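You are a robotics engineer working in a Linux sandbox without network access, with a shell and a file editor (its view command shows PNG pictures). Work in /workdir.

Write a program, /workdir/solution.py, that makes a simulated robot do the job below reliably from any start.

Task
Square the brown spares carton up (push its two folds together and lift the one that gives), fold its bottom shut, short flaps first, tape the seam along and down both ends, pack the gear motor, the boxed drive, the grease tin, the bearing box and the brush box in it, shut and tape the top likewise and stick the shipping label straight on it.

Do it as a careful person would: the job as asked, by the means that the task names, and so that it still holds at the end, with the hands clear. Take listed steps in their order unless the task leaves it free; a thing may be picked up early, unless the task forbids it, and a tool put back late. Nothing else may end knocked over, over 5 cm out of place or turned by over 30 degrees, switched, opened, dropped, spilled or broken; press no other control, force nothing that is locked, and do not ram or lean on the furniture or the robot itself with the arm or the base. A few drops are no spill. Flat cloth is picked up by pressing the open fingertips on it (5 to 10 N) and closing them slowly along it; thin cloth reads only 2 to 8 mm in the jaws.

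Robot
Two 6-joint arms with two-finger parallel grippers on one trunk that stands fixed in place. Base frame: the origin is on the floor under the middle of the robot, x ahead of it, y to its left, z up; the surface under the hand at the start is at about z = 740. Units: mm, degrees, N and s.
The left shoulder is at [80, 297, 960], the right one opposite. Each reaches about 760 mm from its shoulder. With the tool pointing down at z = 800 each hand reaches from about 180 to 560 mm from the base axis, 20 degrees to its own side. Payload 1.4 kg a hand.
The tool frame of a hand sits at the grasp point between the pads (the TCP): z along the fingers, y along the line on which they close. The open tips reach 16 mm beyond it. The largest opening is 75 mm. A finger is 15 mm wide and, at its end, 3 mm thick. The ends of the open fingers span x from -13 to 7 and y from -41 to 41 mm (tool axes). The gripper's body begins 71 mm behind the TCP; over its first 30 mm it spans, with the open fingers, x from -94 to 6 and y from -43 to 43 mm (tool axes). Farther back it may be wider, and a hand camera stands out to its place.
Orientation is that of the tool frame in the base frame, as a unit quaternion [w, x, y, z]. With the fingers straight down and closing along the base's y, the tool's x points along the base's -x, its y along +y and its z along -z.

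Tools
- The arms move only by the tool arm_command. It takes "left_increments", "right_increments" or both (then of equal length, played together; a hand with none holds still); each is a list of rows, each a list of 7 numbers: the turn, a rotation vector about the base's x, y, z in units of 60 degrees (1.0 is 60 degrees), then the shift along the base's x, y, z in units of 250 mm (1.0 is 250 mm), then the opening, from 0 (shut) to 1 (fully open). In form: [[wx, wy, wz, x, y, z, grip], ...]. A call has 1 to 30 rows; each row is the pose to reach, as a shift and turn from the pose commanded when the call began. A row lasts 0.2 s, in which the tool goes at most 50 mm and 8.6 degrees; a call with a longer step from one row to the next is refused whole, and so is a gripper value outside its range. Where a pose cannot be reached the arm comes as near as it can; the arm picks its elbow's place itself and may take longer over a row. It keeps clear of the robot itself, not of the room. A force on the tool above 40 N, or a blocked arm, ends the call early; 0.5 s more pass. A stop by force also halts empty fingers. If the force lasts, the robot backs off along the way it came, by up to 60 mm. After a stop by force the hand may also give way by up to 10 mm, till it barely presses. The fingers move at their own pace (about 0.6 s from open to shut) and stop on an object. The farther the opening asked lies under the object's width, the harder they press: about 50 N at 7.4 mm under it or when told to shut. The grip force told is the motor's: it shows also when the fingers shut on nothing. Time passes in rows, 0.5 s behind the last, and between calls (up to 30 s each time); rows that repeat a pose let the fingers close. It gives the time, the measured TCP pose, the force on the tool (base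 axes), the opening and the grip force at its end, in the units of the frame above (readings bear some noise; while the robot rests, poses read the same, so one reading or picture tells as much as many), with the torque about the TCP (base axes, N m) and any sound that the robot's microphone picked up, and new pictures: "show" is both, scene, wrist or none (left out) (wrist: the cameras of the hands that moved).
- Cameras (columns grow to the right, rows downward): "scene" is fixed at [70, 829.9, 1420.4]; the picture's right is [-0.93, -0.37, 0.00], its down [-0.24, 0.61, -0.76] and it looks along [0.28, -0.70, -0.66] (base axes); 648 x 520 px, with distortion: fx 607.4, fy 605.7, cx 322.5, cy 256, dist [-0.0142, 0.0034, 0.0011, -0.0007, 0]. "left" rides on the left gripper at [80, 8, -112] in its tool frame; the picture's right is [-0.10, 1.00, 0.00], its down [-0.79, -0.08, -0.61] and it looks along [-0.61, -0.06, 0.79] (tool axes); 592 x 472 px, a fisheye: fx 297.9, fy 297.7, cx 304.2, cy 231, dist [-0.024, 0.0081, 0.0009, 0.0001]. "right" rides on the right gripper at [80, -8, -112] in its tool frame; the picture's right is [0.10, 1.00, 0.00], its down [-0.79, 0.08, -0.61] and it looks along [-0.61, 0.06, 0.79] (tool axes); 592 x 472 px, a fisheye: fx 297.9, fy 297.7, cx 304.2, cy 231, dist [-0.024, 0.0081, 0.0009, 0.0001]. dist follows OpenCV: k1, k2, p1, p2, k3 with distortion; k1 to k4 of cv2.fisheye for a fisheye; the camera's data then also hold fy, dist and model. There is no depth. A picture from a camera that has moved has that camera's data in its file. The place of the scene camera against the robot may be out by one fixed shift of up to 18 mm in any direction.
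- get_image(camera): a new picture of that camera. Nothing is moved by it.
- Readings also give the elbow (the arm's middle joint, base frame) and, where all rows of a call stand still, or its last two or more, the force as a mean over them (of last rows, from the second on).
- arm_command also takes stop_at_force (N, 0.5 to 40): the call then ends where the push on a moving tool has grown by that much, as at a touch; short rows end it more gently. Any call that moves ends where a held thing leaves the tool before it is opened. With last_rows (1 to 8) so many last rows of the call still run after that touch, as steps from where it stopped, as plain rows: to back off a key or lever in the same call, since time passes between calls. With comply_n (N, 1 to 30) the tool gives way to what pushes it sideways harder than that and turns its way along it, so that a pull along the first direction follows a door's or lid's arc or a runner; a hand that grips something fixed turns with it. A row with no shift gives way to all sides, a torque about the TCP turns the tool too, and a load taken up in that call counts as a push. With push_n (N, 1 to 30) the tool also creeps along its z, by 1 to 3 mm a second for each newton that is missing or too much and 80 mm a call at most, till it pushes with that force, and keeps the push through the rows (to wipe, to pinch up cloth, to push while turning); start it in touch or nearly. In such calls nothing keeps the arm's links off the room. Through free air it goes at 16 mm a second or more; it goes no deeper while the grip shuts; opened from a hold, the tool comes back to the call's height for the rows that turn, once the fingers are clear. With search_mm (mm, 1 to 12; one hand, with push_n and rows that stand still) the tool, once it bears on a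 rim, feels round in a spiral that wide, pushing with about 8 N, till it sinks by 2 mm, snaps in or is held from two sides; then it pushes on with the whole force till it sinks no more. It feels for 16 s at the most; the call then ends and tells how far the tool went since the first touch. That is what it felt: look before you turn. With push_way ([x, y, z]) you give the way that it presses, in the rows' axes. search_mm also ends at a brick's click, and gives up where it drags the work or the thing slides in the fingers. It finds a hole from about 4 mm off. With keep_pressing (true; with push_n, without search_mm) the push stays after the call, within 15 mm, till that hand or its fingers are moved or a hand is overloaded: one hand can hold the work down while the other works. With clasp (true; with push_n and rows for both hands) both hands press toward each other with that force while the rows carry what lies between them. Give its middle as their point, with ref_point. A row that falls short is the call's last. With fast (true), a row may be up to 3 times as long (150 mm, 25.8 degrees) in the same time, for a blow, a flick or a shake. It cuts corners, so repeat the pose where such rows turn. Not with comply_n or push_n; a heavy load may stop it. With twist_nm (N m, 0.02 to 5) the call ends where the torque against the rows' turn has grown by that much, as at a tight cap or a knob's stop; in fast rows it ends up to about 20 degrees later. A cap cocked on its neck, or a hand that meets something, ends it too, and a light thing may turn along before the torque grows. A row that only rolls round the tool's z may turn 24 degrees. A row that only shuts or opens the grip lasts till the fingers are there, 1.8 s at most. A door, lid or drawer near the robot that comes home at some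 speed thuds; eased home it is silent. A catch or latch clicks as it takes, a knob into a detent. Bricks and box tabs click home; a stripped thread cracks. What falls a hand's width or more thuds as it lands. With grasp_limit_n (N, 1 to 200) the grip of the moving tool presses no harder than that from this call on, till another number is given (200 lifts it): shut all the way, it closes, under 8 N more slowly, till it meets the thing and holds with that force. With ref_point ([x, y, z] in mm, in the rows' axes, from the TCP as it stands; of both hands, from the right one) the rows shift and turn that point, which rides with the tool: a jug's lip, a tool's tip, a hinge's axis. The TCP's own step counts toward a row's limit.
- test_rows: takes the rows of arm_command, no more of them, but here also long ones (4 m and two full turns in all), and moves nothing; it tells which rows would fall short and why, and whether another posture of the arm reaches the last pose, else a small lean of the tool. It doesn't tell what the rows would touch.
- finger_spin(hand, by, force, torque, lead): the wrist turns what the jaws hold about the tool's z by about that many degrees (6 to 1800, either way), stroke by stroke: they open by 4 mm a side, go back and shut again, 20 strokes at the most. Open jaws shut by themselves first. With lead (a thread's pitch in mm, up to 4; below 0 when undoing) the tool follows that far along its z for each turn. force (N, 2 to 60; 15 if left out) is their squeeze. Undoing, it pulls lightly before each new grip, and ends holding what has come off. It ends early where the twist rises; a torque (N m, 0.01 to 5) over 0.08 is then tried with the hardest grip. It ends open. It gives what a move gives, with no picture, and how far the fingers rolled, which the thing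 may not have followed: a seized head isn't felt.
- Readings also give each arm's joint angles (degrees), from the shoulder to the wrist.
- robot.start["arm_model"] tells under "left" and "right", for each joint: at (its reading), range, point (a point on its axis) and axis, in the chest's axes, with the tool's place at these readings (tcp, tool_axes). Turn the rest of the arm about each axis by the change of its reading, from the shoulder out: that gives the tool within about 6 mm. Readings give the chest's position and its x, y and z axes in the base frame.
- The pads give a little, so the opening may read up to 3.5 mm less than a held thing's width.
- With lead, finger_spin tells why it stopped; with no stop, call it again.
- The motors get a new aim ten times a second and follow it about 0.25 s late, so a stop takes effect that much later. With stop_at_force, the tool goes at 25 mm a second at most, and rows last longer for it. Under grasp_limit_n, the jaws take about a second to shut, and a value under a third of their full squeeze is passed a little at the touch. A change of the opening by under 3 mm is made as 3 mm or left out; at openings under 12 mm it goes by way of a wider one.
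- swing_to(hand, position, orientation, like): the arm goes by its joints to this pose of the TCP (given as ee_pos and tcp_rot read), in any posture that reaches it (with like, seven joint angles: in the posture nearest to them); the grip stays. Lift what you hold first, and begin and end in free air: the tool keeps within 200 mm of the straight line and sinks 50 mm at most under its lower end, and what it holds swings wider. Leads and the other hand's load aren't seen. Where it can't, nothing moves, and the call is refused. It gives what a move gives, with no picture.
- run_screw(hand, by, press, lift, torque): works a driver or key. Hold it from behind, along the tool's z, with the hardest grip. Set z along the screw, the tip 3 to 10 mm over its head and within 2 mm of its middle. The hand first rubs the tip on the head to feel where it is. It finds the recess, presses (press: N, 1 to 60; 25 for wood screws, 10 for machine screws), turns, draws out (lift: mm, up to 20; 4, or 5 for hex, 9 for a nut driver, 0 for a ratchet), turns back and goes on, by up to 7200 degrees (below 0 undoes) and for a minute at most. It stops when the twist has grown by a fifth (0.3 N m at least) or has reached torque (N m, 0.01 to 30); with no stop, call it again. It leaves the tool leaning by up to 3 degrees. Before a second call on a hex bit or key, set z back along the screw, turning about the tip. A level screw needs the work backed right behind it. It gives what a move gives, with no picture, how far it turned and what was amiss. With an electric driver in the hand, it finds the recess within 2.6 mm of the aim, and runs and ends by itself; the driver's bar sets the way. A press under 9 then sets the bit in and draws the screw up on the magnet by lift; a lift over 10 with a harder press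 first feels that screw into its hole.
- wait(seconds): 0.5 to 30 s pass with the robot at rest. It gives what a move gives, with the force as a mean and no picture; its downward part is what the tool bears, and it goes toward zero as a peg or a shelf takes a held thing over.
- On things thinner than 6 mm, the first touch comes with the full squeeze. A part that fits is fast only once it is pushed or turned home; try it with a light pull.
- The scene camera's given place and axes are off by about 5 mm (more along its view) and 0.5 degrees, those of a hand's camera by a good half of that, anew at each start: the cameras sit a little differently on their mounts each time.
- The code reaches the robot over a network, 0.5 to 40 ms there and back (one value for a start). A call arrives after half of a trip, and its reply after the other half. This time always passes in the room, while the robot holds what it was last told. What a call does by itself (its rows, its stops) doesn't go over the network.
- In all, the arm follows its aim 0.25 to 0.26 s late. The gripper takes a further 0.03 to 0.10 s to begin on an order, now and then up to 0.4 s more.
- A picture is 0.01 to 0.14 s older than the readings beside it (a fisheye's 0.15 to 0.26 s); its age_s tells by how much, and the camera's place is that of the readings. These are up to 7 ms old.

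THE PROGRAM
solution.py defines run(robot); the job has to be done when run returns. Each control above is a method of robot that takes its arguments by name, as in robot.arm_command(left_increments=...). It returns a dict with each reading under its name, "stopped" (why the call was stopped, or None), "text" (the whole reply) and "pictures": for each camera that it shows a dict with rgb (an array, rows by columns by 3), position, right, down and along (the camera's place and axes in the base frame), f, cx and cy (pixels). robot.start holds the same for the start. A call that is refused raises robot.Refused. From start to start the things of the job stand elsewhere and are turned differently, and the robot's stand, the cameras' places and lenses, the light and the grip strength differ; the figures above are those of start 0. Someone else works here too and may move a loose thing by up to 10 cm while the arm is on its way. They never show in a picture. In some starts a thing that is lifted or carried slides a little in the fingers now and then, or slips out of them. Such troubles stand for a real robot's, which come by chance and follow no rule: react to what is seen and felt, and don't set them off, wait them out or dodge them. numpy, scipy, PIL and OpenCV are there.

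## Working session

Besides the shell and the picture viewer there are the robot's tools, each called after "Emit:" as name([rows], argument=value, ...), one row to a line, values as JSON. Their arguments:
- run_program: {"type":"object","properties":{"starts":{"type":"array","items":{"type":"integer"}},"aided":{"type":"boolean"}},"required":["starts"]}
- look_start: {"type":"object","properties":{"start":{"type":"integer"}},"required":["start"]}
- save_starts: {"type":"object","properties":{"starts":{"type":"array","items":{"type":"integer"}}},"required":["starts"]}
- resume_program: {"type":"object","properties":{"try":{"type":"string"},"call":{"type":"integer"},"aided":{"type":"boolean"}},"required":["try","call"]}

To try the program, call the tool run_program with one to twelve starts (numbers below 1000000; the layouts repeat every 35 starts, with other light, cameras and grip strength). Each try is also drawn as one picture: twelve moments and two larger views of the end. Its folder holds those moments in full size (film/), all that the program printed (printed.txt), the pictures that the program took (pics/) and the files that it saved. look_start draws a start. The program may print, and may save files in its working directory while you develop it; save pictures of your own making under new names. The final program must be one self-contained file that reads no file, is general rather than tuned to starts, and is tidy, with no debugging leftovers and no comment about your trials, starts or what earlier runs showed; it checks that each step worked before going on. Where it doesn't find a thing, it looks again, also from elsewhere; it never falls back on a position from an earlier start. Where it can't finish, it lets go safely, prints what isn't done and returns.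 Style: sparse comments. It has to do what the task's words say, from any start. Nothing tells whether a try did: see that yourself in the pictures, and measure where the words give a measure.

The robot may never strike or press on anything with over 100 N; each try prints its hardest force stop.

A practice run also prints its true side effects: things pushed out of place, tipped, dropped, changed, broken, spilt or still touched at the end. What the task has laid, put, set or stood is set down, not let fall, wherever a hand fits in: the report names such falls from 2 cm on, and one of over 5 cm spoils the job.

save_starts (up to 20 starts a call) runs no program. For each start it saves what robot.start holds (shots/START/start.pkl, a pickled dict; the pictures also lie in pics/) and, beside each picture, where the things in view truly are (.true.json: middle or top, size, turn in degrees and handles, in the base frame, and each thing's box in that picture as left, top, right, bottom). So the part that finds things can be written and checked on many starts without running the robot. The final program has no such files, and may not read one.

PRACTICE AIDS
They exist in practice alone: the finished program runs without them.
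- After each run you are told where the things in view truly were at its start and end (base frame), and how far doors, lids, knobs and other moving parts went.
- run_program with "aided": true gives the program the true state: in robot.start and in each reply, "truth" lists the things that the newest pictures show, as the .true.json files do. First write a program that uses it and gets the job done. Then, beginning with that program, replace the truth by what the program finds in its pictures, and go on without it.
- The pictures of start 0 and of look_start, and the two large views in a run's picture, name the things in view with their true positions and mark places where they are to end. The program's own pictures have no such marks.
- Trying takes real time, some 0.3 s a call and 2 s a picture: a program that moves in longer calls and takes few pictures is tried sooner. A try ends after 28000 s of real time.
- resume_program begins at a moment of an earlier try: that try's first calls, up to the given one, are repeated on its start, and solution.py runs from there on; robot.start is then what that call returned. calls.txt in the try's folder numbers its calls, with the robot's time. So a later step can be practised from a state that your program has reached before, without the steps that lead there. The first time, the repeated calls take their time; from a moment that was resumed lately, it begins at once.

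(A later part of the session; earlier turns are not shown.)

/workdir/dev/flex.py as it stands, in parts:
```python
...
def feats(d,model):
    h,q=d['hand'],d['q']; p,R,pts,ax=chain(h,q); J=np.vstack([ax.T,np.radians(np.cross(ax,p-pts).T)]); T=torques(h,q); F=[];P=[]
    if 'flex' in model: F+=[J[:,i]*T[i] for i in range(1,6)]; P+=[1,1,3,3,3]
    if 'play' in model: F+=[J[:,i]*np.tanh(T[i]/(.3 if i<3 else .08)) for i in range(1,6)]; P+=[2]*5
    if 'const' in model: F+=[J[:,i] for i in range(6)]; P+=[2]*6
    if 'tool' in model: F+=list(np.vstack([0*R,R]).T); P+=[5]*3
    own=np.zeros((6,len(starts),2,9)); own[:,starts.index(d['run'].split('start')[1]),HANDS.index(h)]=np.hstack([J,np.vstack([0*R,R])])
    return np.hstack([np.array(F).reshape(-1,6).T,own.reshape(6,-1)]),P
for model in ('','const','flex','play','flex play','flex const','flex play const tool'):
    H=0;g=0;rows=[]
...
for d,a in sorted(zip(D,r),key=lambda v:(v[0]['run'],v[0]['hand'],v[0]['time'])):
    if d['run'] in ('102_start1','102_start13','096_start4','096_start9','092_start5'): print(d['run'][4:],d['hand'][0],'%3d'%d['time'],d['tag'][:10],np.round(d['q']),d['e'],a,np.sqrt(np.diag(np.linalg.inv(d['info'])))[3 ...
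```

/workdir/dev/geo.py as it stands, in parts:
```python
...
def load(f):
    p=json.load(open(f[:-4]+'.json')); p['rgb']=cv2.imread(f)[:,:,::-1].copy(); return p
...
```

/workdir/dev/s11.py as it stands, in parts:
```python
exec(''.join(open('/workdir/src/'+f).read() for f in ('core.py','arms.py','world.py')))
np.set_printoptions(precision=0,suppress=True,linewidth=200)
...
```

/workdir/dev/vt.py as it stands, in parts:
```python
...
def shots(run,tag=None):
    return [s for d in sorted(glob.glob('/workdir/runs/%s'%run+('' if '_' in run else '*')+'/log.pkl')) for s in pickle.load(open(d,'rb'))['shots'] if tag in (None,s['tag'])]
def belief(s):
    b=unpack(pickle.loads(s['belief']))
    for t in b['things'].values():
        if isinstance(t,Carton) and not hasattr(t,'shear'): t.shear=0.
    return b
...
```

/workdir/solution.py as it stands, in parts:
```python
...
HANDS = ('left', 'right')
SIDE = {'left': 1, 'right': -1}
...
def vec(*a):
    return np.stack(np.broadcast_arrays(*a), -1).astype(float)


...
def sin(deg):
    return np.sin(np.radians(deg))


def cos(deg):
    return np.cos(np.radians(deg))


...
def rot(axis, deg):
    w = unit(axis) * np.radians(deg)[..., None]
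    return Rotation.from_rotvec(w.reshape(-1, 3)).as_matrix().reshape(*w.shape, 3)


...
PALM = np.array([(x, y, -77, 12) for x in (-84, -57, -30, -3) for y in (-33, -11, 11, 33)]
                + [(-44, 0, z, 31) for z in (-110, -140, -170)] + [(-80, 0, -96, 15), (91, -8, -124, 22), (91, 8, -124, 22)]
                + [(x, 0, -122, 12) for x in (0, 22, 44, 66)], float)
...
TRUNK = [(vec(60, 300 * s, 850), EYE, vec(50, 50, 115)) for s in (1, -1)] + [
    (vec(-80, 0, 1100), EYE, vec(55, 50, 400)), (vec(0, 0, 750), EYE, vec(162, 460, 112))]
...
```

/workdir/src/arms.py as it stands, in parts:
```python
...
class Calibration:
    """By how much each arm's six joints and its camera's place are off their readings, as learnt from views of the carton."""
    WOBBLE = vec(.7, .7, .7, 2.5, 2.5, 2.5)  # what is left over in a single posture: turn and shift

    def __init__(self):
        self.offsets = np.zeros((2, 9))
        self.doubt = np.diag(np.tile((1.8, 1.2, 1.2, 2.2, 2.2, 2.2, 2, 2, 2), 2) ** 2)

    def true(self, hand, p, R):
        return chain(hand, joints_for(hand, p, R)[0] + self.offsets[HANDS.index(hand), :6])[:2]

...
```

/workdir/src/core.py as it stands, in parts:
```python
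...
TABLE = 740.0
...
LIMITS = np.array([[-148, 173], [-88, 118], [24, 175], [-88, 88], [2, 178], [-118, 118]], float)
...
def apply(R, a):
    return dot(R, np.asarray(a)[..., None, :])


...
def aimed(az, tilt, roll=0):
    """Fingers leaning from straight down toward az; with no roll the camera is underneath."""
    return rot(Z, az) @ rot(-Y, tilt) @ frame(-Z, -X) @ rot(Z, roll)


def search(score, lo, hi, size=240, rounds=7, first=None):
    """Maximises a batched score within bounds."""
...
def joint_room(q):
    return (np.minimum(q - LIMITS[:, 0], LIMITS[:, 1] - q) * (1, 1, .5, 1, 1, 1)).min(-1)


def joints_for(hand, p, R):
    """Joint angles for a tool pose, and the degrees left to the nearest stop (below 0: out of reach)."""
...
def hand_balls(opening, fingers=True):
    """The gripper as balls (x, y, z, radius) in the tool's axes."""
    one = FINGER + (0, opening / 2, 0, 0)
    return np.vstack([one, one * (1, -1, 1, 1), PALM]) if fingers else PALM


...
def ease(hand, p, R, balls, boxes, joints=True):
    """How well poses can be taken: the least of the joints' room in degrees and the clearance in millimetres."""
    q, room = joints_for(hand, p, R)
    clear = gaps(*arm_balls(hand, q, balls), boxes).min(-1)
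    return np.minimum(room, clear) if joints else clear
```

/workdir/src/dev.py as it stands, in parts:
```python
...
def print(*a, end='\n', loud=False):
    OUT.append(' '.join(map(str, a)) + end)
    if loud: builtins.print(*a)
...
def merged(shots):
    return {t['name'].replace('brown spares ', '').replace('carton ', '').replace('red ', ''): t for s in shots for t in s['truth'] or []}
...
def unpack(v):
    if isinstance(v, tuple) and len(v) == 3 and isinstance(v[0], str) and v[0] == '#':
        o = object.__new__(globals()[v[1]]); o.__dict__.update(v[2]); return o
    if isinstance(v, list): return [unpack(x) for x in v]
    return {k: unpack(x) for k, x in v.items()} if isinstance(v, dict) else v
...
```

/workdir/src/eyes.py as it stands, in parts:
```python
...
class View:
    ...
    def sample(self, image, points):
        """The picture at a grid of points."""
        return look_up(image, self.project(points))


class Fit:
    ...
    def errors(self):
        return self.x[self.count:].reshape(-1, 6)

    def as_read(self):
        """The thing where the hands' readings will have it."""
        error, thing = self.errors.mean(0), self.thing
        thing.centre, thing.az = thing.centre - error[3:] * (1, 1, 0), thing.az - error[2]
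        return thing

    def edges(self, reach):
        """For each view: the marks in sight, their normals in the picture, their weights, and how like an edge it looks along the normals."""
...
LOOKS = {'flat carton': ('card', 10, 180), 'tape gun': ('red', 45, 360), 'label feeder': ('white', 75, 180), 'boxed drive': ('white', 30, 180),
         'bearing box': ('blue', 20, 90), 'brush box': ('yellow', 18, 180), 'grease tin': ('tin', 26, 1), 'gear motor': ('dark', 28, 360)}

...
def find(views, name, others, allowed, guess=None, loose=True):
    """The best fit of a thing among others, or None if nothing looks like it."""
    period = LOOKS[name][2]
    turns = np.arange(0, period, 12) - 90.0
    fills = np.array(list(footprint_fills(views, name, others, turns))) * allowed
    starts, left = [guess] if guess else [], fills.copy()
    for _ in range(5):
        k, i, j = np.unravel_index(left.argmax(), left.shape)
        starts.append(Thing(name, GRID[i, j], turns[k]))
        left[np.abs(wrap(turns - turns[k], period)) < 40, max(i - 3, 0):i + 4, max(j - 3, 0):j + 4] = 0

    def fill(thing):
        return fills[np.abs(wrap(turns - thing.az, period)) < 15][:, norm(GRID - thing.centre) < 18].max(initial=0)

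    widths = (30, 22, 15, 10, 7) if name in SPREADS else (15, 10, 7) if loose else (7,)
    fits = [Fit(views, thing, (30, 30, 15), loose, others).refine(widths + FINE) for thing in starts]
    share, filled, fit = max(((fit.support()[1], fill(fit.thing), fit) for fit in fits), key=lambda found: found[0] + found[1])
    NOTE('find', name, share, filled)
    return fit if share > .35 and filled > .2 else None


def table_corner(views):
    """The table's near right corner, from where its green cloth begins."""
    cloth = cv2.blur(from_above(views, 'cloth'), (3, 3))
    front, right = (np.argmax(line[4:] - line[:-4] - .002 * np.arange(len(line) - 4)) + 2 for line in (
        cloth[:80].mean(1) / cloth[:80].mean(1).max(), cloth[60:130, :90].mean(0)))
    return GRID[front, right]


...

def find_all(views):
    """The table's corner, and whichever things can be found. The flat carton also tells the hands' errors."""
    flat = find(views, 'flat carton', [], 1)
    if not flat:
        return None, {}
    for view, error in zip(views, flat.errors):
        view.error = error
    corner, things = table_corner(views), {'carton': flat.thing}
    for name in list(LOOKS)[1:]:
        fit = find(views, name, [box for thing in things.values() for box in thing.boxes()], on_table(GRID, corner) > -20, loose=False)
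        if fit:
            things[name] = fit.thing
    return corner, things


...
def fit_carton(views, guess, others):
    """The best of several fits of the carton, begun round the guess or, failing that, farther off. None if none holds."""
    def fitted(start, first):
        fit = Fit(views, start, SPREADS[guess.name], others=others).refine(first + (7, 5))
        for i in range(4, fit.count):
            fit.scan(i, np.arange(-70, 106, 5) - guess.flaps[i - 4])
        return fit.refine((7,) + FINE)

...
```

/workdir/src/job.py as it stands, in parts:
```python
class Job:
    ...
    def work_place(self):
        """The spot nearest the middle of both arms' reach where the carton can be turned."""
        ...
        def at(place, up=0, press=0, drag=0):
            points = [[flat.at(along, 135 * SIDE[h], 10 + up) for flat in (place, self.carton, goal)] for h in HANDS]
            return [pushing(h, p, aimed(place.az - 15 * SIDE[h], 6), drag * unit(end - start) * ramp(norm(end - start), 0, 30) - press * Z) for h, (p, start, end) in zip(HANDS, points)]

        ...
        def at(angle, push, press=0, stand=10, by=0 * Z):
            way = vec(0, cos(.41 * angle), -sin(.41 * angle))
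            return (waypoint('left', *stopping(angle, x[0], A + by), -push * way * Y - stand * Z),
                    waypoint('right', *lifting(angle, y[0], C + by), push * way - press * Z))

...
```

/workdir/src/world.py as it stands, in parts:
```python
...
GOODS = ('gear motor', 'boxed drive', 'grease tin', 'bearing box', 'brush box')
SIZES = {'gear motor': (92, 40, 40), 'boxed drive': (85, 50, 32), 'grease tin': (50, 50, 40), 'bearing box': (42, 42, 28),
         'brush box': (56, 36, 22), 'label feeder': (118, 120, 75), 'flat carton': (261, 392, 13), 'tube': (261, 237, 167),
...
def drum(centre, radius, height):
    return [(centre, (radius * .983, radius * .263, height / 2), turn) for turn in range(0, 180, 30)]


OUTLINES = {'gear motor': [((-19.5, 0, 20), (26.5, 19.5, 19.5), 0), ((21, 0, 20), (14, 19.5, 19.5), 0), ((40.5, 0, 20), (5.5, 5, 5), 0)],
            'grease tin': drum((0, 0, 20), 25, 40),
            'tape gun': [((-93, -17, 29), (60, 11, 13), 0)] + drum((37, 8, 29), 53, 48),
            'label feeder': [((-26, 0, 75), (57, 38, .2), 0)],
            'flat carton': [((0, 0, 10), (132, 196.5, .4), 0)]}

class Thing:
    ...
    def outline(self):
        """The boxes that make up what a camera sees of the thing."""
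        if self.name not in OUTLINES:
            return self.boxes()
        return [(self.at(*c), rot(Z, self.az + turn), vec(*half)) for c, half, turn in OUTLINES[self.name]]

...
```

```bash
cd /workdir; python3 - <<'E'
s=open('dev/flex.py').read()
s=s.replace("    own=np.zeros","""    if 'scene' in model:
        flat=d['time']<30 and 'start5' not in d['run'] or d['tag']=='look round'
        F+=[-flat*np.concatenate([a,np.radians(np.cross(a,p-vec(420,0,750)))]) for a in EYE]+[-flat*np.concatenate([0*a,a]) for a in EYE]; P+=[3]*3+[10]*3
        F+=[-(not flat)*np.concatenate([0*a,a]) for a in EYE]; P+=[10]*3
    own=np.zeros""")
s=s.replace("for model in ('','const','flex','play','flex play','flex const','flex play const tool'):","for model in ('','scene','scene flex','scene play','scene const','scene tool','scene flex play'):")
s=s.replace("    if d['run'] in ('102_start1','102_start13','096_start4','096_start9','092_start5')","    if d['run'] in ('102_start1',)")
open('dev/flex.py','w').write(s)
E
python3 dev/flex.py | cut -c1-220
```

```text
146 ['0', '1', '10', '11', '12', '13', '2', '3', '4', '5', '6', '7', '8', '9']
                       chi 2248 + 205 rms [0.8 0.9 0.6 5.2 4.9 6.7] shared [] 
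    own mean [-0.9  0.6 -0.3  0.8 -0.4 -1.3 -0.3 -0.4 -0.6] sd [1.4 0.9 0.9 1.2 1.9 1.9 2.4 1.5 1.6]
scene                  chi 1800 + 203 rms [0.7 0.9 0.6 4.6 4.5 5.7] shared [-1.05, 0.05, -0.07, -7.3, 0.62, -3.59, -0.82, 1.2, 1.92] 
    own mean [-0.6  0.3  0.1  1.1 -0.2 -1.1  0.7  0.6 -0.7] sd [0.9 1.  0.7 1.3 1.5 1.9 2.9 1.6 1.5]
scene flex             chi 1747 + 186 rms [0.7 0.9 0.6 4.5 4.5 5.8] shared [0.12, 0.09, 0.97, 1.25, 1.06, -1.1, 0.01, -0.08, -7.41, 0.48, -5.1, -1.17, 1.28, -0.24] 
    own mean [-0.6 -0.3  0.   0.7 -0.2 -1.   0.9  0.6 -0.3] sd [0.9 1.  0.7 1.3 1.5 1.9 2.7 1.6 1.2]
scene play             chi 1778 + 196 rms [0.7 0.9 0.6 4.6 4.5 5.7] shared [0.31, 0.26, 0.18, 0.29, 0.12, -1.04, 0.07, -0.07, -7.33, 0.83, -4.98, -0.9, 1.42, 0.32] 
    own mean [-0.6  0.   0.   0.8 -0.2 -1.1  0.9  0.6 -0.4] sd [0.9 1.  0.7 1.3 1.5 1.9 2.9 1.6 1.4]
scene const            chi 1799 + 182 rms [0.7 0.9 0.6 4.6 4.5 5.7] shared [-0.73, 0.51, -0.28, 1.3, -0.28, -1.17, -1.04, 0.12, -0.07, -6.98, 0.71, -3.18, -0.44, 1.23, 2.34] 
    own mean [-0.   0.  -0.   0.1 -0.  -0.1  0.7  0.6 -0.7] sd [0.9 1.  0.7 1.3 1.5 1.9 2.9 1.6 1.5]
scene tool             chi 1747 + 182 rms [0.7 0.9 0.6 4.5 4.4 5.8] shared [5.29, 2.61, -7.21, -1.06, -0.05, -0.07, -9.53, 1.86, 0.06, -2.64, 1.89, 5.78] 
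    own mean [-0.5  0.7  0.1  0.6 -0.1 -0.9  0.   0.  -0. ] sd [0.9 1.  0.8 1.2 1.5 1.9 2.5 1.7 1.4]
scene flex play        chi 1745 + 179 rms [0.7 0.9 0.6 4.5 4.5 5.7] shared [0.15, 0.11, 0.99, 0.18, 0.88, -0.91, 0.34, -0.01, 0.27, -0.01, -1.11, -0.13, -0.07, -8.05, 0.44, -4.66, -2.23, 1.36, 0.12] 
    own mean [-0.5 -0.   0.   0.6 -0.2 -1.   0.7  0.6 -0.2] sd [0.9 1.  0.7 1.3 1.5 2.  2.7 1.6 1.2]
[ 0.   4.7  4.2  0.3  0.1 -0. ] [0.  1.3 0.2 0.1 0.1 0. ]
start1 l   1 survey/sur [  2. -11. 100.  81.  90.   2.] [ 2.5  3.  -1.7  3.9 -0.1  6.9] [-0.2  1.1  0.2  1.2 -1.3  0.8] [3.6 1.9 6. ]
start1 l   3 survey/sur [-18.  -2.  86.  78.  90.   2.] [  2.3   3.2  -1.7   3.4 -10.5   5.5] [ 0.2  0.4 -0.   2.7 -9.1  0.4] [16.9 12.  15.2]
start1 l   5 survey/sur [16.  4. 78. 78. 91.  2.] [ 4.   3.4 -0.9 10.1 -4.9  6. ] [ 0.5  1.5  0.7  4.7 -6.8  5.6] [6.3 2.8 3.8]
start1 l  20 look/see_c [ 18.   4. 114.  50.  66.   6.] [ 3.3  1.4 -1.8  3.6  4.4 -3.2] [ 0.1  0.7 -0.2 -1.2  1.2 -1.3] [1.9 1.7 2.8]
start1 l  22 square/run [ -9.  25. 117.  32.  55.  -3.] [ 1.7  1.5 -3.5  8.2 -7.5 -6.8] [-0.9  0.5 -1.9  6.8 -9.8 -5.3] [3.5 1.1 2.9]
start1 l  61 look/see_c [17.  7. 92. 69. 57. 23.] [ 3.5  0.5 -1.2  2.4  1.  -2.3] [ 1.4  0.1  0.3  3.2 -3.   8.9] [1.1 0.9 1.1]
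start1 l  86 look/see_c [ 50.   8.  68.  82.  97. -31.] [ 3.2 -0.1 -2.7  8.7 12.8  0.2] [-0.  -0.6 -1.   2.6  6.5  8.1] [1.1 1.4 1.1]
start1 l 114 look/see_c [14. 11. 75. 81. 54. 31.] [ 2.4  0.7 -1.8  1.   5.2 -8. ] [ 0.4  0.3 -0.4  1.4  2.4  3.6] [0.9 1.3 1.2]
start1 l 136 look/see_c [13. 11. 75. 80. 54. 34.] [  1.2   1.1  -2.    3.2   5.4 -12. ] [-0.8  0.6 -0.6  3.8  2.7 -0.3] [1.5 1.2 0.9]
start1 l 190 look/see_c [ 50.   7.  70.  80.  99. -33.] [ 3.4  0.4 -2.   9.2  7.4 -6.8] [ 0.2 -0.1 -0.4  3.1  1.   0.9] [1.4 1.1 1.2]
start1 l 216 look/see_c [12. 15. 70. 82. 55. 31.] [  0.7   0.   -1.6  -0.8   4.2 -11.8] [-1.3 -0.5 -0.2 -0.3  1.3  0.5] [1.2 1.1 1. ]
start1 l 319 look/see_c [ 46.  11.  66.  82.  96. -30.] [ 3.3  0.7 -1.9  8.6  6.9 -7. ] [ 0.2 -0.  -0.2  3.   0.3  1.4] [2.1 1.8 1.1]
start1 l 339 look/see_c [ 58.  -5.  78.  83. 105. -41.] [ 2.1  1.1 -1.8 17.8 11.7 -4.8] [-1.2  0.9 -0.3 10.7  6.   0.1] [1.7 1.5 1.3]
start1 l 362 look/see_c [  5.   1. 115.  48.  46.  58.] [  1.2   0.6  -1.3  -1.2   2.1 -16.4] [-0.7  0.2 -0.2  0.8  2.3 -5.9] [1.6 1.6 1.4]
start1 l 382 look/see_c [ 41.   9.  83.  69.  86. -16.] [  3.2   0.3  -1.4   3.2   4.3 -11.2] [ 0.3 -0.3  0.3 -0.6 -3.4 -1.5] [0.9 1.3 1. ]
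start1 l 403 look/see_c [  8.   5. 108.  52.  48.  49.] [  2.   -0.   -0.7  -2.3  -1.5 -15.3] [ 0.1 -0.4  0.5 -0.3 -2.4 -4.1] [0.9 1.  1.7]
start1 l 451 look/see_c [10. 15. 91. 65. 51. 24.] [  2.3   0.2  -0.8  -2.2   0.1 -11.1] [ 0.5 -0.2  0.6 -0.7 -2.7  1. ] [1.  1.  2.2]
start1 l 484 look/see_c [ 50.   4.  92.  61.  99. -33.] [ 3.9  0.  -1.1  6.4  3.9 -9.1] [ 0.6 -0.5  0.6  0.8 -3.2 -1.2] [1.  1.3 1.2]
start1 r   1 survey/sur [  1. -11. 101.  81.  90.   1.] [  2.3  -1.   -0.3   8.3 -11.1 -12.4] [ 0.8  0.1  0.3 -1.2 -6.8 -9.5] [2.2 2.  6. ]
start1 r   5 survey/sur [16.  4. 78. 78. 90.  1.] [ 2.2 -0.8 -0.5  4.7 -7.8 -6.6] [ 0.5 -0.3  0.1 -3.8 -3.  -4.7] [4.9 3.3 4.4]
start1 r  20 look/see_c [ 33.  16. 100.  49.  69.  10.] [ 1.6  0.  -1.   5.3 -6.9 -1.4] [ 0.2  0.2 -0.4 -0.9 -2.1 -1.8] [2.3 1.9 2.6]
start1 r  22 square/run [ 18.  19. 118.  24.  79.  20.] [ 1.4 -0.9 -0.8  0.9 -0.1 -3.9] [-0.  -0.6 -0.2 -3.   1.8 -3.6] [2.8 0.5 2.1]
start1 r  61 look/see_c [24. 10. 84. 73. 65. 11.] [ 1.9 -0.5 -0.7  2.4 -4.7 -7.1] [ 1.7 -0.1 -0.1  0.3 -3.8 -4.1] [1.  0.8 1. ]
start1 r 114 look/see_c [13. 11. 75. 82. 55. 29.] [-0.3 -0.1 -1.2  3.   2.7 -2.5] [-0.4  0.3 -0.6 -0.2  3.5 -0.1] [0.9 1.5 1.1]
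start1 r 136 look/see_c [17. 13. 70. 82. 59. 27.] [ 0.2 -0.4 -1.5  3.6 -2.5 -1. ] [ 0.1 -0.  -0.9  0.4 -2.   1.4] [2.2 1.5 1. ]
start1 r 190 look/see_c [ 65. -18. 113.  51. 115. -81.] [ 1.4  0.8 -0.6 -2.3 -2.8 -0.4] [ 0.1  0.5 -0.3 -3.1  1.   2.3] [2.4 2.3 1.2]
start1 r 216 look/see_c [ 7.  4. 94. 65. 47. 59.] [-0.1  0.3 -0.7  2.1 -4.2  0. ] [-0.1  0.6 -0.2  0.1 -3.3  1.7] [2.3 1.9 1. ]
start1 r 339 look/see_c [ -3.  -8. 102.  74.  41.  62.] [-1.  -0.3 -0.1  5.8 -5.6  9.2] [-0.9  0.2  0.4  3.4 -4.3 10.2] [1.7 1.8 1.4]
start1 r 362 look/see_c [32. 12. 81. 71. 76. -1.] [ 0.7 -0.6 -0.1  0.8 -2.  -3.6] [ 0.4 -0.3  0.6 -0.8 -0.9 -0. ] [1.6 1.1 0.9]
start1 r 382 look/see_c [33. 12. 81. 71. 77. -3.] [ 0.6 -1.  -0.4 -0.3 -3.  -4.3] [ 0.2 -0.7  0.2 -1.9 -2.  -0.7] [0.9 1.1 0.9]
start1 r 403 look/see_c [  8.   5. 108.  53.  49.  49.] [-0.4 -0.8 -0.6  1.3  1.3 -4.7] [-0.5 -0.4 -0.1  0.5  2.4 -2.8] [0.8 1.  1.8]
start1 r 451 look/see_c [ 55.   0. 100.  57. 103. -41.] [ 1.  -0.7  0.3 -3.2  1.2 -5. ] [-0.  -0.8  0.8 -3.1  3.6 -1.2] [0.8 1.8 1.1]
start1 r 484 look/see_c [31. 14. 78. 72. 76. -1.] [ 0.4 -1.  -0.5  0.3  1.2 -4.3] [ 0.1 -0.7  0.2 -1.4  2.1 -0.6] [0.8 1.1 1.2]
```

```bash
cd /workdir; tail -32 runs/102_start0/log.txt | cut -c1-260; grep -h "moved" runs/*/log.txt runs/*/printed.txt | grep -E "moved \[ *-?([4-9][0-9]|1[0-9][0-9])\.|moved \[ *-?[0-9]+\. +-?([4-9][0-9]|1[0-9][0-9])\." | cut -c1-200 | head -20; ls runs/102_start0 runs/102_start0/film
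```

```text
  held [0.3, 0.4, 11.1]
  ~ held c[399.  14. 871.] az-22 tip0 lean0 w[89.8] bb=88 fb=90 ft=4 lb=90 rb=90 l[ 53. -46.  59.] r[-1.  1. -1.]
[10] tape the bottom t=224
  spot moved [-5. -5.] -2 tape(-13,-9,-1)
  ~ gripped gun in hand: centre [15.1  5.6  0.6] handle [15.7  3.3  0.3] 21.8 49.8
  ~ lifted gun in hand: centre [15.   4.7 -1.3] handle [15.6  2.6 -0.3] 21.8 49.7
    roller 0.80;  aim [  0.  -2. -12.] true [  2.4   4.6 -15.2]
  (160, -40, 0) [156.9  -0.6 -39.9]
  (np.float64(131.5), -40, 0, -6) [121.1  -5.7 -47.7]
  (np.float64(131.5), -40, 0, -8) [124.8  -3.9 -46.4]
  ~ wall c[397.  14. 871.] az-22 tip0 lean0 w[89.8] bb=89 fb=90 lb=90 l[ 52. -47.  59.] r[ 47. -26.  -3.]
  (102, 13, 8, 0, 7) [97.5 -0.5 13. ]
  ~ top c[397.  13. 871.] az-22 tip0 lean-0 w[89.8] bb=89 fb=90 lb=90 l[ 52. -48.  59.] r[ 0.  1. 25.]
    roller 0.82;  aim [ 0.  4. -8.] true [ 23.2   7.2 -13.7]
  (20, 13, 12, 0, 7) [28.7  0.4 14. ]
  (-85, 13, 48, 0, 7) [-82.   -5.3   7.7]
  ~ pinned c[386.  19. 871.] az-22 tip0 lean0 w[89.8] bb=90 fb=90 lb=90 l[ 69. -50.  86.] r[ 6. -0. 25.]
  (np.float64(-131.5), -13, 48, 5) [-145.8   12.9   -1.7]
  (np.float64(-131.5), -47, 48, 6) [-133.7   22.4   -5.8]
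  (np.float64(-131.5), -43, 26, 6) [-128.5   32.8    7.6]
  ~ cut c[393.  16. 871.] az-20 tip0 lean0 w[89.8] bb=90 fb=90 lb=90 l[ 74. -53.  86.] r[-32.  18.  11.]
  (-160, 45, 40) [-163.7   -1.1   39.1]
    fit carton 0.87;  seen moved [-18.   9.] 3 cart(-6,2,0) sh-0 [84. 83. 86. 78.] | c[385.  20. 871.] az-20 tip0 lean0 w[89.8] bb=90 fb=90 ft=5 lb=90 rb=90
[11] lay the carton down t=313
  clasp left [-42.2  32.    4. ] 15.3
  clasp right [-30.   32.    3.9] 31.3
  ~ laid c[448. -24. 860.] az-19 tip92 lean0 w[89.8] bb=90 fb=90 ft=4 lb=89 rb=89 l[20. 32. -8.] r[-10. -29. -16.]
    fit lying carton 0.93;  seen moved [-0. -3.] 1 lyin(-7,1,1) sh1 [] | c[452. -25. 858.] az-19 tip90 lean0 w[89.8] bb=90 fb=90 ft=4 lb=89 rb=89
[12] set the carton upright t=331
  upright [(1, 'l', array([83.3, 61.3, 50.7])), (-2, 'r', array([66.2, 57.7, 52.7]))]
FAILED set the carton upright the flap is not between the fingers ['set_upright:1498', 'pinch:1509']
wall {'arm_command': 433, 'get_image': 46, 'wait': 14} cpu 29
runs/102_start0:
calls.txt
film
film.png
log.pkl
log.txt
pics
printed.txt
solution.py

runs/102_start0/film:
00_0s.png
01_28s.png
02_50s.png
03_71s.png
04_94s.png
05_118s.png
06_159s.png
07_175s.png
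08_219s.png
09_256s.png
10_305s.png
11_346s.png
```

```bash
cd /workdir; python3 -c "
import cv2,numpy as np
a=cv2.imread('runs/102_start0/film/11_346s.png');b=cv2.imread('runs/102_start0/film/10_305s.png')
print(a.shape); cv2.imwrite('/tmp/m.png',np.hstack([b,a]))"; tail -12 runs/102_start0/calls.txt | cut -c1-200; grep -n "upright" -A3 runs/102_start1/log.txt | cut -c1-200
```

```text
(400, 640, 3)
173 320.4 s arm_command
174 326.7 s arm_command
175 326.7 s get_image
176 328.7 s arm_command
177 331.3 s arm_command
178 331.3 s get_image
179 331.4 s get_image
180 335.1 s arm_command
181 342.0 s arm_command
182 343.0 s arm_command
183 344.3 s arm_command
184 346.0 s arm_command
71:[12] set the carton upright t=339
72:  upright [(0, 'l', array([71. , 56.2, 64. ])), (-2, 'r', array([65.9, 57.6, 49.3]))]
73-  ~ hanging c[390.  17. 799.] az63 tip177 lean-1 w[88.4] bb=89 lb=90 l[ 0. -2.  5.] r[-1.  2.  1.]
74-    fit carton 0.94;  seen moved [6. 7.] -1 cart(3,0,0) sh1 [-4.  0. -1. -2.] | c[387.   6. 793.] az63 tip180 lean0 w[88.4] bb=89 lb=90
75-[13] turn the carton t=362
```

View /tmp/m.png

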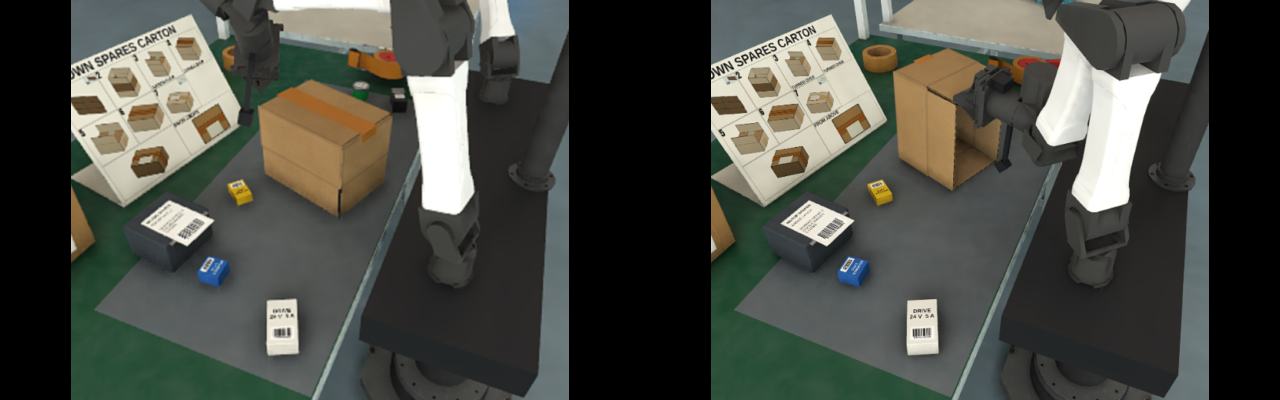

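```bash
cd /workdir; for r in 102_start1 102_start13; do grep -A22 "\] tape the bottom" runs/$r/log.txt | cut -c1-170; done; for r in 091 092 089; do grep -A20 "\] tape the" runs/${r}_start5/printed.txt | cut -c1-170; done | head -70
```

```text
[10] tape the bottom t=228
  spot moved [ 1. -3.] 0 tape(-4,-1,1)
  ~ gripped gun in hand: centre [ 3.1 -1.9  0.9] handle [2.2 0.  1.1] 21.8 54.1
  ~ lifted gun in hand: centre [ 2.  -2.5 -0.4] handle [ 1.1 -0.5  0.1] 21.8 53.8
    roller 0.85;  aim [ 0.  8. -4.] true [-5.8  8.6 -3.6]
  (160, -40, 0) [155.3   0.9 -37.5]
  (np.float64(131.5), -40, 0, -6) [127.5  -4.8 -46.1]
  (np.float64(131.5), -40, 0, -8) [128.1  -4.5 -46.2]
  ~ wall c[407.  14. 871.] az-23 tip0 lean-0 w[88.4] bb=83 fb=90 lb=91 rb=90 l[ 53. -44.  64.] r[ 49. -28.  -2.]
  (102, 13, 8, 0, 7) [96.8 -2.3  9.8]
  ~ top c[406.  12. 871.] az-23 tip0 lean-0 w[88.4] bb=89 fb=90 ft=3 lb=91 rb=90 l[ 52. -45.  63.] r[ 2. -1. 21.]
    roller 0.90;  aim [ 0.  7. -2.] true [ 5.8  3.3 -2.5]
  (20, 13, 12, 0, 7) [29.3 -0.5 13.3]
  (-85, 13, 48, 0, 7) [-82.6  -1.5  13.6]
  ~ pinned c[401.  17. 871.] az-23 tip0 lean0 w[88.4] bb=89 fb=90 lb=91 rb=90 l[ 68. -52.  91.] r[ 5.  2. 32.]
  (np.float64(-131.5), -13, 48, 5) [-133.7    0.7  -11.2]
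  (np.float64(-131.5), -47, 48, 6) [-130.7    6.8  -34.3]
  (np.float64(-131.5), -43, 26, 6) [-130.2    7.8  -35. ]
  ~ cut c[403.  15. 871.] az-22 tip0 lean0 w[88.4] bb=89 fb=90 lb=91 rb=90 l[ 69. -52.  90.] r[-31.  16. -35.]
  (-160, 45, 40) [-163.6   -0.6   38.8]
    fit carton 0.82;  seen moved [-16.   1.] 1 cart(-8,-3,2) sh-1 [ 93.  89.  83. 109.] | c[399.  17. 871.] az-22 tip0 lean-0 w[88.4] bb=89 fb=90 lb=91 rb=90
[11] lay the carton down t=319
  clasp left [-43.1  32.    4. ] 15.0
[10] tape the bottom t=235
  spot moved [-12.  -9.] -1 tape(-18,-15,3)
  ~ gripped gun in hand: centre [22.5 -1.5  1.3] handle [21.4  5.8  1.6] 21.9 58.2
  ~ lifted gun in hand: centre [20.9 -2.7 -0.1] handle [19.8  4.1 -0.6] 21.9 58.2
    roller 0.62;  aim [  0. -12.   9.] true [-18.2  -6.6 -14.6]
  (160, -40, 0) [160.1  -1.4 -36.9]
  (np.float64(131.5), -40, 0, -6) [142.5  -1.5 -42.2]
  (np.float64(131.5), -40, 0, -8) [129.1  -1.2 -41.1]
  ~ wall c[396.  -3. 871.] az-17 tip0 lean-0 w[87.6] bb=90 fb=79 lb=90 rb=90 l[ 47. -46.  62.] r[ 48. -22.   5.]
  (102, 13, 8, 0, 7) [132.1 -17.3 -17.9]
  ~ top c[396.  -3. 871.] az-17 tip0 lean-0 w[87.6] bb=90 fb=79 lb=90 rb=90 l[ 47. -46.  62.] r[ 25. -15.  -9.]
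    roller 0.00;FAILED tape the bottom the roller is not to be seen ['tape:1351', 'aim_gun:1803', 'aim_gun:1319']
wall {'arm_command': 291, 'get_image': 41, 'wait': 17} cpu 25
[8] tape the bottom t=143
  gun [ 516. -366.] -87.0 guess [ 519.4 -364.5] -85
  aim [39.6 -5.4 -4.9]
  (160, -40, 0) [159.8  -0.8 -40.1]
  (np.float64(131.5), -40, 0, -6) [ 77.8 -16.8 -47. ]
  (np.float64(131.5), -40, 0, -8) [ 95.1 -10.  -43.8]
  ~ wall c[329.  55. 871.] az134 tip2 lean-1 w[65.7] fb=-3 lb=6 l[-5.  7.  7.] r[ 18. -24. -37.]
  (102, 13, 8, 0, 7) [102.1 -53.4 -47.7]
  ~ top c[329.  55. 871.] az134 tip2 lean-1 w[65.8] fb=-2 lb=6 l[-5.  6.  7.] r[ -6.  -3. -34.]
  aim [104.4  -8.8  -5.1]
   >> 178 right hand out of reach, approached as far as the arm can: r  4: the arm would meet the other arm; short by 5.0 mm and 0.0 degrees)
FAILED the right hand fell short ['tape:886', 'go:867', 'move:298']
```

```bash
cd /workdir; cat > /tmp/u.py <<'E'
exec(open('/workdir/dev/vt.py').read())
for r in ('102_start0','102_start1'):
    m=[m for m in pickle.load(open('/workdir/runs/%s/log.pkl'%r,'rb'))['marks'] if m[0]==12][0]
    self=object.__new__(Job); self.__dict__.update(unpack(pickle.loads(m[2])[1])); c=self.carton; place=self.work_place(); print(c.centre,c.az,place,self.corner)
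    for dx,daz in ((0,0),(30,0),(60,0),(0,-15),(0,15),(30,-15)):
        c=copy(self.carton); c.centre=c.centre+dx*X; c.az+=daz
        tip, share = vec(0, 0, 10, 27, 45, 63, 80, 90, 90), vec(0, 0, .2, .45, .7, .9, 1, 1, 1)
        height = 118.5 * cos(tip) + 92.5 * sin(tip) + vec(0, *[16] * 7, 0)
        centres = c.centre + share[:, None] * (place - c.centre) + height[:, None] * Z
        roof = [(c.at(0, 0, 235), rot(Z, c.az), vec(92.5, 83.5, 2))]
        boxes, options = TRUNK + self.boxes('carton'), []
        for hand in HANDS:
          for roll in (0,180):
            def poses(x):
                A = rot(Z, c.az + share * (SIDE[hand] * x[:, 2:] - c.az)) @ rot(Y, tip)
                p, R = centres + apply(A, vec(-76, 81.7 * SIDE[hand], x[:, 1:2])), A @ aimed(0, x[:, :1],roll)
                return np.hstack([p, p[:, (0, -1)] - 50 * R[..., 2][:, (0, -1)]]), np.hstack([R, R[:, (0, -1)]])
            def rooms(x):
                p, R = poses(x)
                return [joints_for(hand,p,R)[1].min(-1),ease(hand, p, R, hand_balls(45), boxes,False).min(-1), ease(hand, p[:, 0], R[:, 0], hand_balls(45), roof,False), ease(hand, p[:, 0], R[:, 0], PALM, c.boxes(),False)]
            x, room = search(lambda x:np.minimum(np.min(rooms(x), 0), 15) - np.abs(x - (75, 20, 50)) @ (.05, .02, .02), (40, -40, 0), (95, 90, 90), size=120)
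            p,R=poses(x[None]); q,rm=joints_for(hand,p[0],R[0])
            if roll==0: print(dx,daz,hand,x,np.array(rooms(x[None]))[:,0],rm.argmin(),q[rm.argmin()])
E
python3 /tmp/u.py
```

```text
[409.3 -11.3 740. ] -18.205166093099916 [385.1   0.1 740. ] [ 204. -640.  740.]
0 0 left [82.6 60.1 49. ] [ 1.1  1.1  2.9 41.2] 9 [ 54.2  -8.5 172.8 -65.2 125.7   5.3]
0 0 right [65.7 57.6 58.3] [ 2.   0.4 -0.9 25.8] 4 [ 46.2  21.3  73.6  86.  110.7  92.6]
30 0 left [66.   3.3 52.9] [ 7.5 20.   7.6  7.6] 9 [ 43.5  -3.4 159.9 -40.2 113.   10.9]
30 0 right [73.  78.2 52.9] [ 1.2 16.5  0.  37.6] 4 [ 45.4  22.1  69.9  86.8 118.   87.6]
60 0 left [66.9  1.5 51.1] [ 9.4 48.4  9.6  9.4] 9 [ 38.9   2.9 156.3 -44.7 109.    8.4]
60 0 right [80.6 19.5 49.6] [ 7.9  7.8  8.5 33.7] 9 [ 68.9  22.1 126.2  14.5 170.1  72.6]
0 -15 left [65.2  3.6 50.4] [ 6.1 37.8  6.2  6.1] 9 [ 29.8  -7.5 162.9 -40.5  86.9  -1.4]
0 -15 right [57.6 56.6 50.8] [-0.2 21.2 -0.7 20.8] 9 [ 72.8  29.1  87.1  87.3 144.2 118.2]
0 15 left [71.  56.4 48.3] [ 7.4  1.5  1.3 29.3] 10 [17.7 30.4 77.  80.6 72.7 64.7]
0 15 right [69.1 57.  54.2] [ 6.4  0.3  0.2 28. ] 4 [ 46.1  19.1  77.1  81.6 114.   84.6]
30 -15 left [66.3  2.5 50.9] [ 8.2 48.2  8.5  8.3] 9 [ 26.1  -0.  158.5 -44.7  83.5  -2.9]
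30 -15 right [58.4 56.7 51.1] [ 3.  32.6 -0.8 21.2] 4 [ 41.7  22.4  72.   85.  103.4  87.4]
[395.5  -9.8 740. ] -17.170428195455116 [385.1  -0.2 740. ] [ 248. -684.  740.]
0 0 left [70.9 56.4 51.6] [ 6.1  1.8  1.2 29.3] 9 [ 55.5 -24.5 162.8 -24.6 125.8  14.5]
0 0 right [73.  78.2 52.9] [ 1.4  2.   0.  37.6] 4 [ 46.8  20.   72.8  86.6 118.   88.9]
30 0 left [74.2 42.3 50.3] [ 4.8  7.   4.9 30. ] 9 [ 49.4 -11.7 165.3 -45.1 120.9   9.8]
30 0 right [73.1 78.2 52.5] [ 1.7 13.   0.  37.6] 4 [ 45.8  21.3  71.1  86.3 118.1  87.3]
60 0 left [66.4  2.4 48.9] [ 8.5 33.5  8.6  8.5] 9 [ 41.8  -0.2 158.  -42.2 112.5  10.4]
60 0 right [86.6 18.8 49.4] [ 1.4  1.4 18.7 43.4] 9 [ 72.3  25.9 126.8  18.4 176.6  81.1]
0 -15 left [64.6  5.6 49.2] [ 5.  20.3  5.   5.1] 9 [ 32.7 -12.5 164.9 -37.1  90.5   0.2]
0 -15 right [56.8 56.2 58.4] [-0.9 22.5 -1.  19.9] 9 [ 74.6  27.5  89.2  87.1 143.2 118.9]
0 15 left [73.4 78.2 51.9] [ 5.5  5.8 -0.  37.8] 5 [ 34.9  20.9  75.   82.5 100.2  81.2]
0 15 right [74.  78.3 49.1] [ 6.   1.8 -0.1 38.2] 5 [ 34.5  20.9  75.   82.  100.7  78.7]
30 -15 left [65.7  3.6 50.2] [ 7.  45.7  7.2  7.2] 9 [ 28.5  -4.2 161.  -42.6  86.6  -1.5]
30 -15 right [57.9 56.7 53.6] [ 2.8 25.2 -0.7 21. ] 4 [ 42.3  21.9  72.8  85.2 102.9  89.5]
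```

```bash
cd /workdir/src; python3 - <<'E'
import re
def sub(f,*pairs):
    s=open(f).read()
    for a,b in pairs:
        assert s.count(a)==1,(f,s.count(a),a)
        s=s.replace(a,b)
    open(f,'w').write(s)
sub('core.py',("return (np.minimum(q - LIMITS[:, 0], LIMITS[:, 1] - q) * (1, 1, .5, 1, 1, 1)).min(-1)","return np.minimum((q - LIMITS[:, 0]) * (1, 1, .5, 1, 1, 1), LIMITS[:, 1] - q).min(-1)"))
sub('arms.py',("vec(.7, .7, .7, 2.5, 2.5, 2.5)","vec(.8, .8, .8, 3.5, 3.5, 3.5)"),("(1.8, 1.2, 1.2, 2.2, 2.2, 2.2, 2, 2, 2)","(1.5, 1.2, 1.2, 2, 2, 2.2, 2, 2, 2)"))
sub('world.py',("'gear motor': (92, 40, 40)","'gear motor': (102, 40, 40)"),
("return [(centre, (radius * .983, radius * .263, height / 2), turn) for turn in range(0, 180, 30)]","return [(centre, (radius * .983, radius * .263, height / 2), rot(Z, turn)) for turn in range(0, 180, 30)]"),
("[((-19.5, 0, 20), (26.5, 19.5, 19.5), 0), ((21, 0, 20), (14, 19.5, 19.5), 0), ((40.5, 0, 20), (5.5, 5, 5), 0)]","[((0, 0, 20), (40.5, 19.5, 19.5), EYE)]"),
("(60, 11, 13), 0)]","(60, 11, 13), EYE)]"),("(57, 38, .2), 0)]","(57, 38, .2), EYE)]"),
("[((0, 0, 10), (132, 196.5, .4), 0)]","[((0, 0, 7), (132, 196.5, .4), rot(-X, 1))]"),
("rot(Z, self.az + turn), vec(*half)) for c, half, turn in","rot(Z, self.az) @ axes, vec(*half)) for c, half, axes in"))
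sub('eyes.py',("'gear motor': ('dark', 28, 360)","'gear motor': ('dark', 28, 180)"),
('''    def as_read(self):
        """The thing where the hands' readings will have it."""
        error, thing = self.errors.mean(0), self.thing
        thing.centre, thing.az = thing.centre - error[3:] * (1, 1, 0), thing.az - error[2]
        return thing

''','''    def settled(self):
        """The views, with the errors that this fit has found in them."""
        for view, error in zip(self.views, self.errors):
            view.error = error
        return self.views

'''),
("return fit if share > .35 and filled > .2 else None","return fit if share > .35 and filled > .2 or guess and share > .75 else None"),
('''def find_all(views):
    """The table's corner, and whichever things can be found. The flat carton also tells the hands' errors."""
    flat = find(views, 'flat carton', [], 1)
    if not flat:
        return None, {}
    for view, error in zip(views, flat.errors):
        view.error = error
    corner, things = table_corner(views), {'carton': flat.thing}
''','''def find_all(flat):
    """The table's corner, and whichever things can be found in the views to which the flat carton was fitted."""
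    views = flat.settled()
    corner, things = table_corner(views), {'carton': flat.thing}
'''))
E
cd /workdir; cat > /tmp/t.py <<'E'
exec(open('/workdir/dev/vt.py').read())
NOTE=lambda *a:None
for r in ('102_start0','102_start1'):
    L=shots(r); G=[s for s in L if s['tag'].startswith('look/see') and 305<s['time']<322]
    t=merged(G); b=belief(G[0]); V=[view(s) for s in G]; fit=fit_carton(V,b['things']['carton'],[]); c=fit.thing
    for v in fit.settled():
        P=c.at(*np.meshgrid(np.linspace(-105,105,8),np.arange(-60,61,10.)),c.hinge+3.5-TABLE)
        print(np.round(v.sample(v.tones[...,1]/.7,P)*100).astype(int).T)
E
python3 /tmp/t.py; grep -h "seen moved" runs/102_start{0,1,13}/log.txt | grep -E "\[ *-?[0-9]+\. +-?[0-9]+\. +-?[0-9]+\. " | sed 's/.*sh-\?[0-9] //; s/| c.*w\[/ w[/' 
```

```text
[[ 61  63  63  61 117 120 119 119 122  62  65  63  62]
 [ 61  61  62  62 119 117 117 121 117  62  61  63  63]
 [ 63  64  64  63 121 125 128 128 125  64  66  64  63]
 [ 61  63  64  63 127 132 131 129 130  62  65  64  64]
 [ 62  63  63  62 129 132 135 134 134  65  66  66  65]
 [ 63  63  63  63 134 139 131 138 133  65  65  65  63]
 [ 63  65  63  62 138 142 138 139 137  65  64  64  63]
 [ 61  60  60  62 133 145 142 140 139  62  61  63  61]]
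[[ 60  61  61  63 117 118 123 122 108  62  62  61  62]
 [ 62  62  62  65 114 115 121 120 107  63  62  63  63]
 [ 63  63  62  65 114 115 117 119 104  63  63  63  63]
 [ 63  63  62  66 117 117 116 118 103  63  64  63  63]
 [ 63  62  63  68 119 119 120 119 104  64  64  64  64]
 [ 62  63  62  70 119 119 121 123  98  64  64  64  64]
 [ 63  62  62  70 118 120 120 121  96  64  63  64  64]
 [ 62  61  62  71 119 120 117 118  91  62  63  62  62]]
[[ 60  61  62  62 121 123 125 126 129  62  61  61  61]
 [ 62  62  61  62 122 125 125 130 131  62  62  62  64]
 [ 62  62  62  62 127 131 132 135 135  63  63  63  63]
 [ 60  61  63  62 130 137 138 141 139  63  63  64  65]
 [ 60  61  62  62 134 139 138 142 143  65  64  64  65]
 [ 61  61  61  61 129 142 141 143 140  63  65  64  63]
 [ 62  61  62  62 130 141 141 142 141  64  63  64  62]
 [ 54  54  55  57 127 142 140 140 142  62  61  61  61]]
[[ 61  60  60  61 145 144 146 145 135  61  62  60  61]
 [ 62  63  61  62 138 142 142 141 128  63  64  64  62]
 [ 63  64  62  62 134 133 139 137 123  63  63  62  63]
 [ 62  62  63  63 128 131 134 139 117  63  63  63  62]
 [ 60  60  62  64 131 125 129 134 112  63  65  63  64]
 [ 62  62  63  64 126 127 130 132 104  63  64  63  63]
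 [ 62  61  61  67 125 124 127 131  98  62  61  63  62]
 [ 62  60  61  69 125 123 125 129  91  61  61  61  61]]
[ 2.  3. -1. -4.]  w[90.1] 
[91.  3. 87. -4.]  w[89.2] lb=89 rb=86
[88. -2. 86. -3.]  w[88.1] lb=89 rb=85
[89. 24. 86. -2.]  w[88.5] bb=24 lb=89 rb=86
[96. 52. 88. 47.]  w[89.7] bb=50 fb=47 ft=5 lb=89 rb=87
[84. 83. 86. 78.]  w[89.8] bb=90 fb=90 ft=5 lb=90 rb=90
[-1.  2. -1. -1.]  w[85.4] 
[91. -1. 87. -3.]  w[87.8] lb=91 rb=85
[86. -3. 88. -2.]  w[87.7] lb=91 rb=85
[88. 25. 91. -3.]  w[88.4] bb=25 lb=91 rb=87
[99. 52. 90. 45.]  w[88.4] bb=51 fb=45 ft=2 lb=91 rb=88
[ 93.  89.  83. 109.]  w[88.4] bb=89 fb=90 lb=91 rb=90
[-4.  0. -1. -2.]  w[88.4] bb=89 lb=90
[-13.   0.   0.  -7.]  w[88.4] lb=89
[-35.  -1. -36.  -1.]  w[88.4] lb=89 lt=-35 rt=-35
[-35.  -0. -36.  -2.]  w[88.4] lb=89 lt=-35 rt=-35
[-36.  -0. -36.  -4.]  w[88.4] lb=89 lt=-35 rb=89 rt=-35
[-1.  0.  4. -2.]  w[88.8] 
[86.  0. 90. -1.]  w[89.6] lb=84 rb=90
[93.  1. 80. -1.]  w[88.3] lb=84 rb=90
[93. 22. 85. -2.]  w[87.6] bb=22 lb=84 rb=90
[94. 49. 88. 48.]  w[88.3] bb=48 fb=48 ft=2 lb=88 rb=90
```

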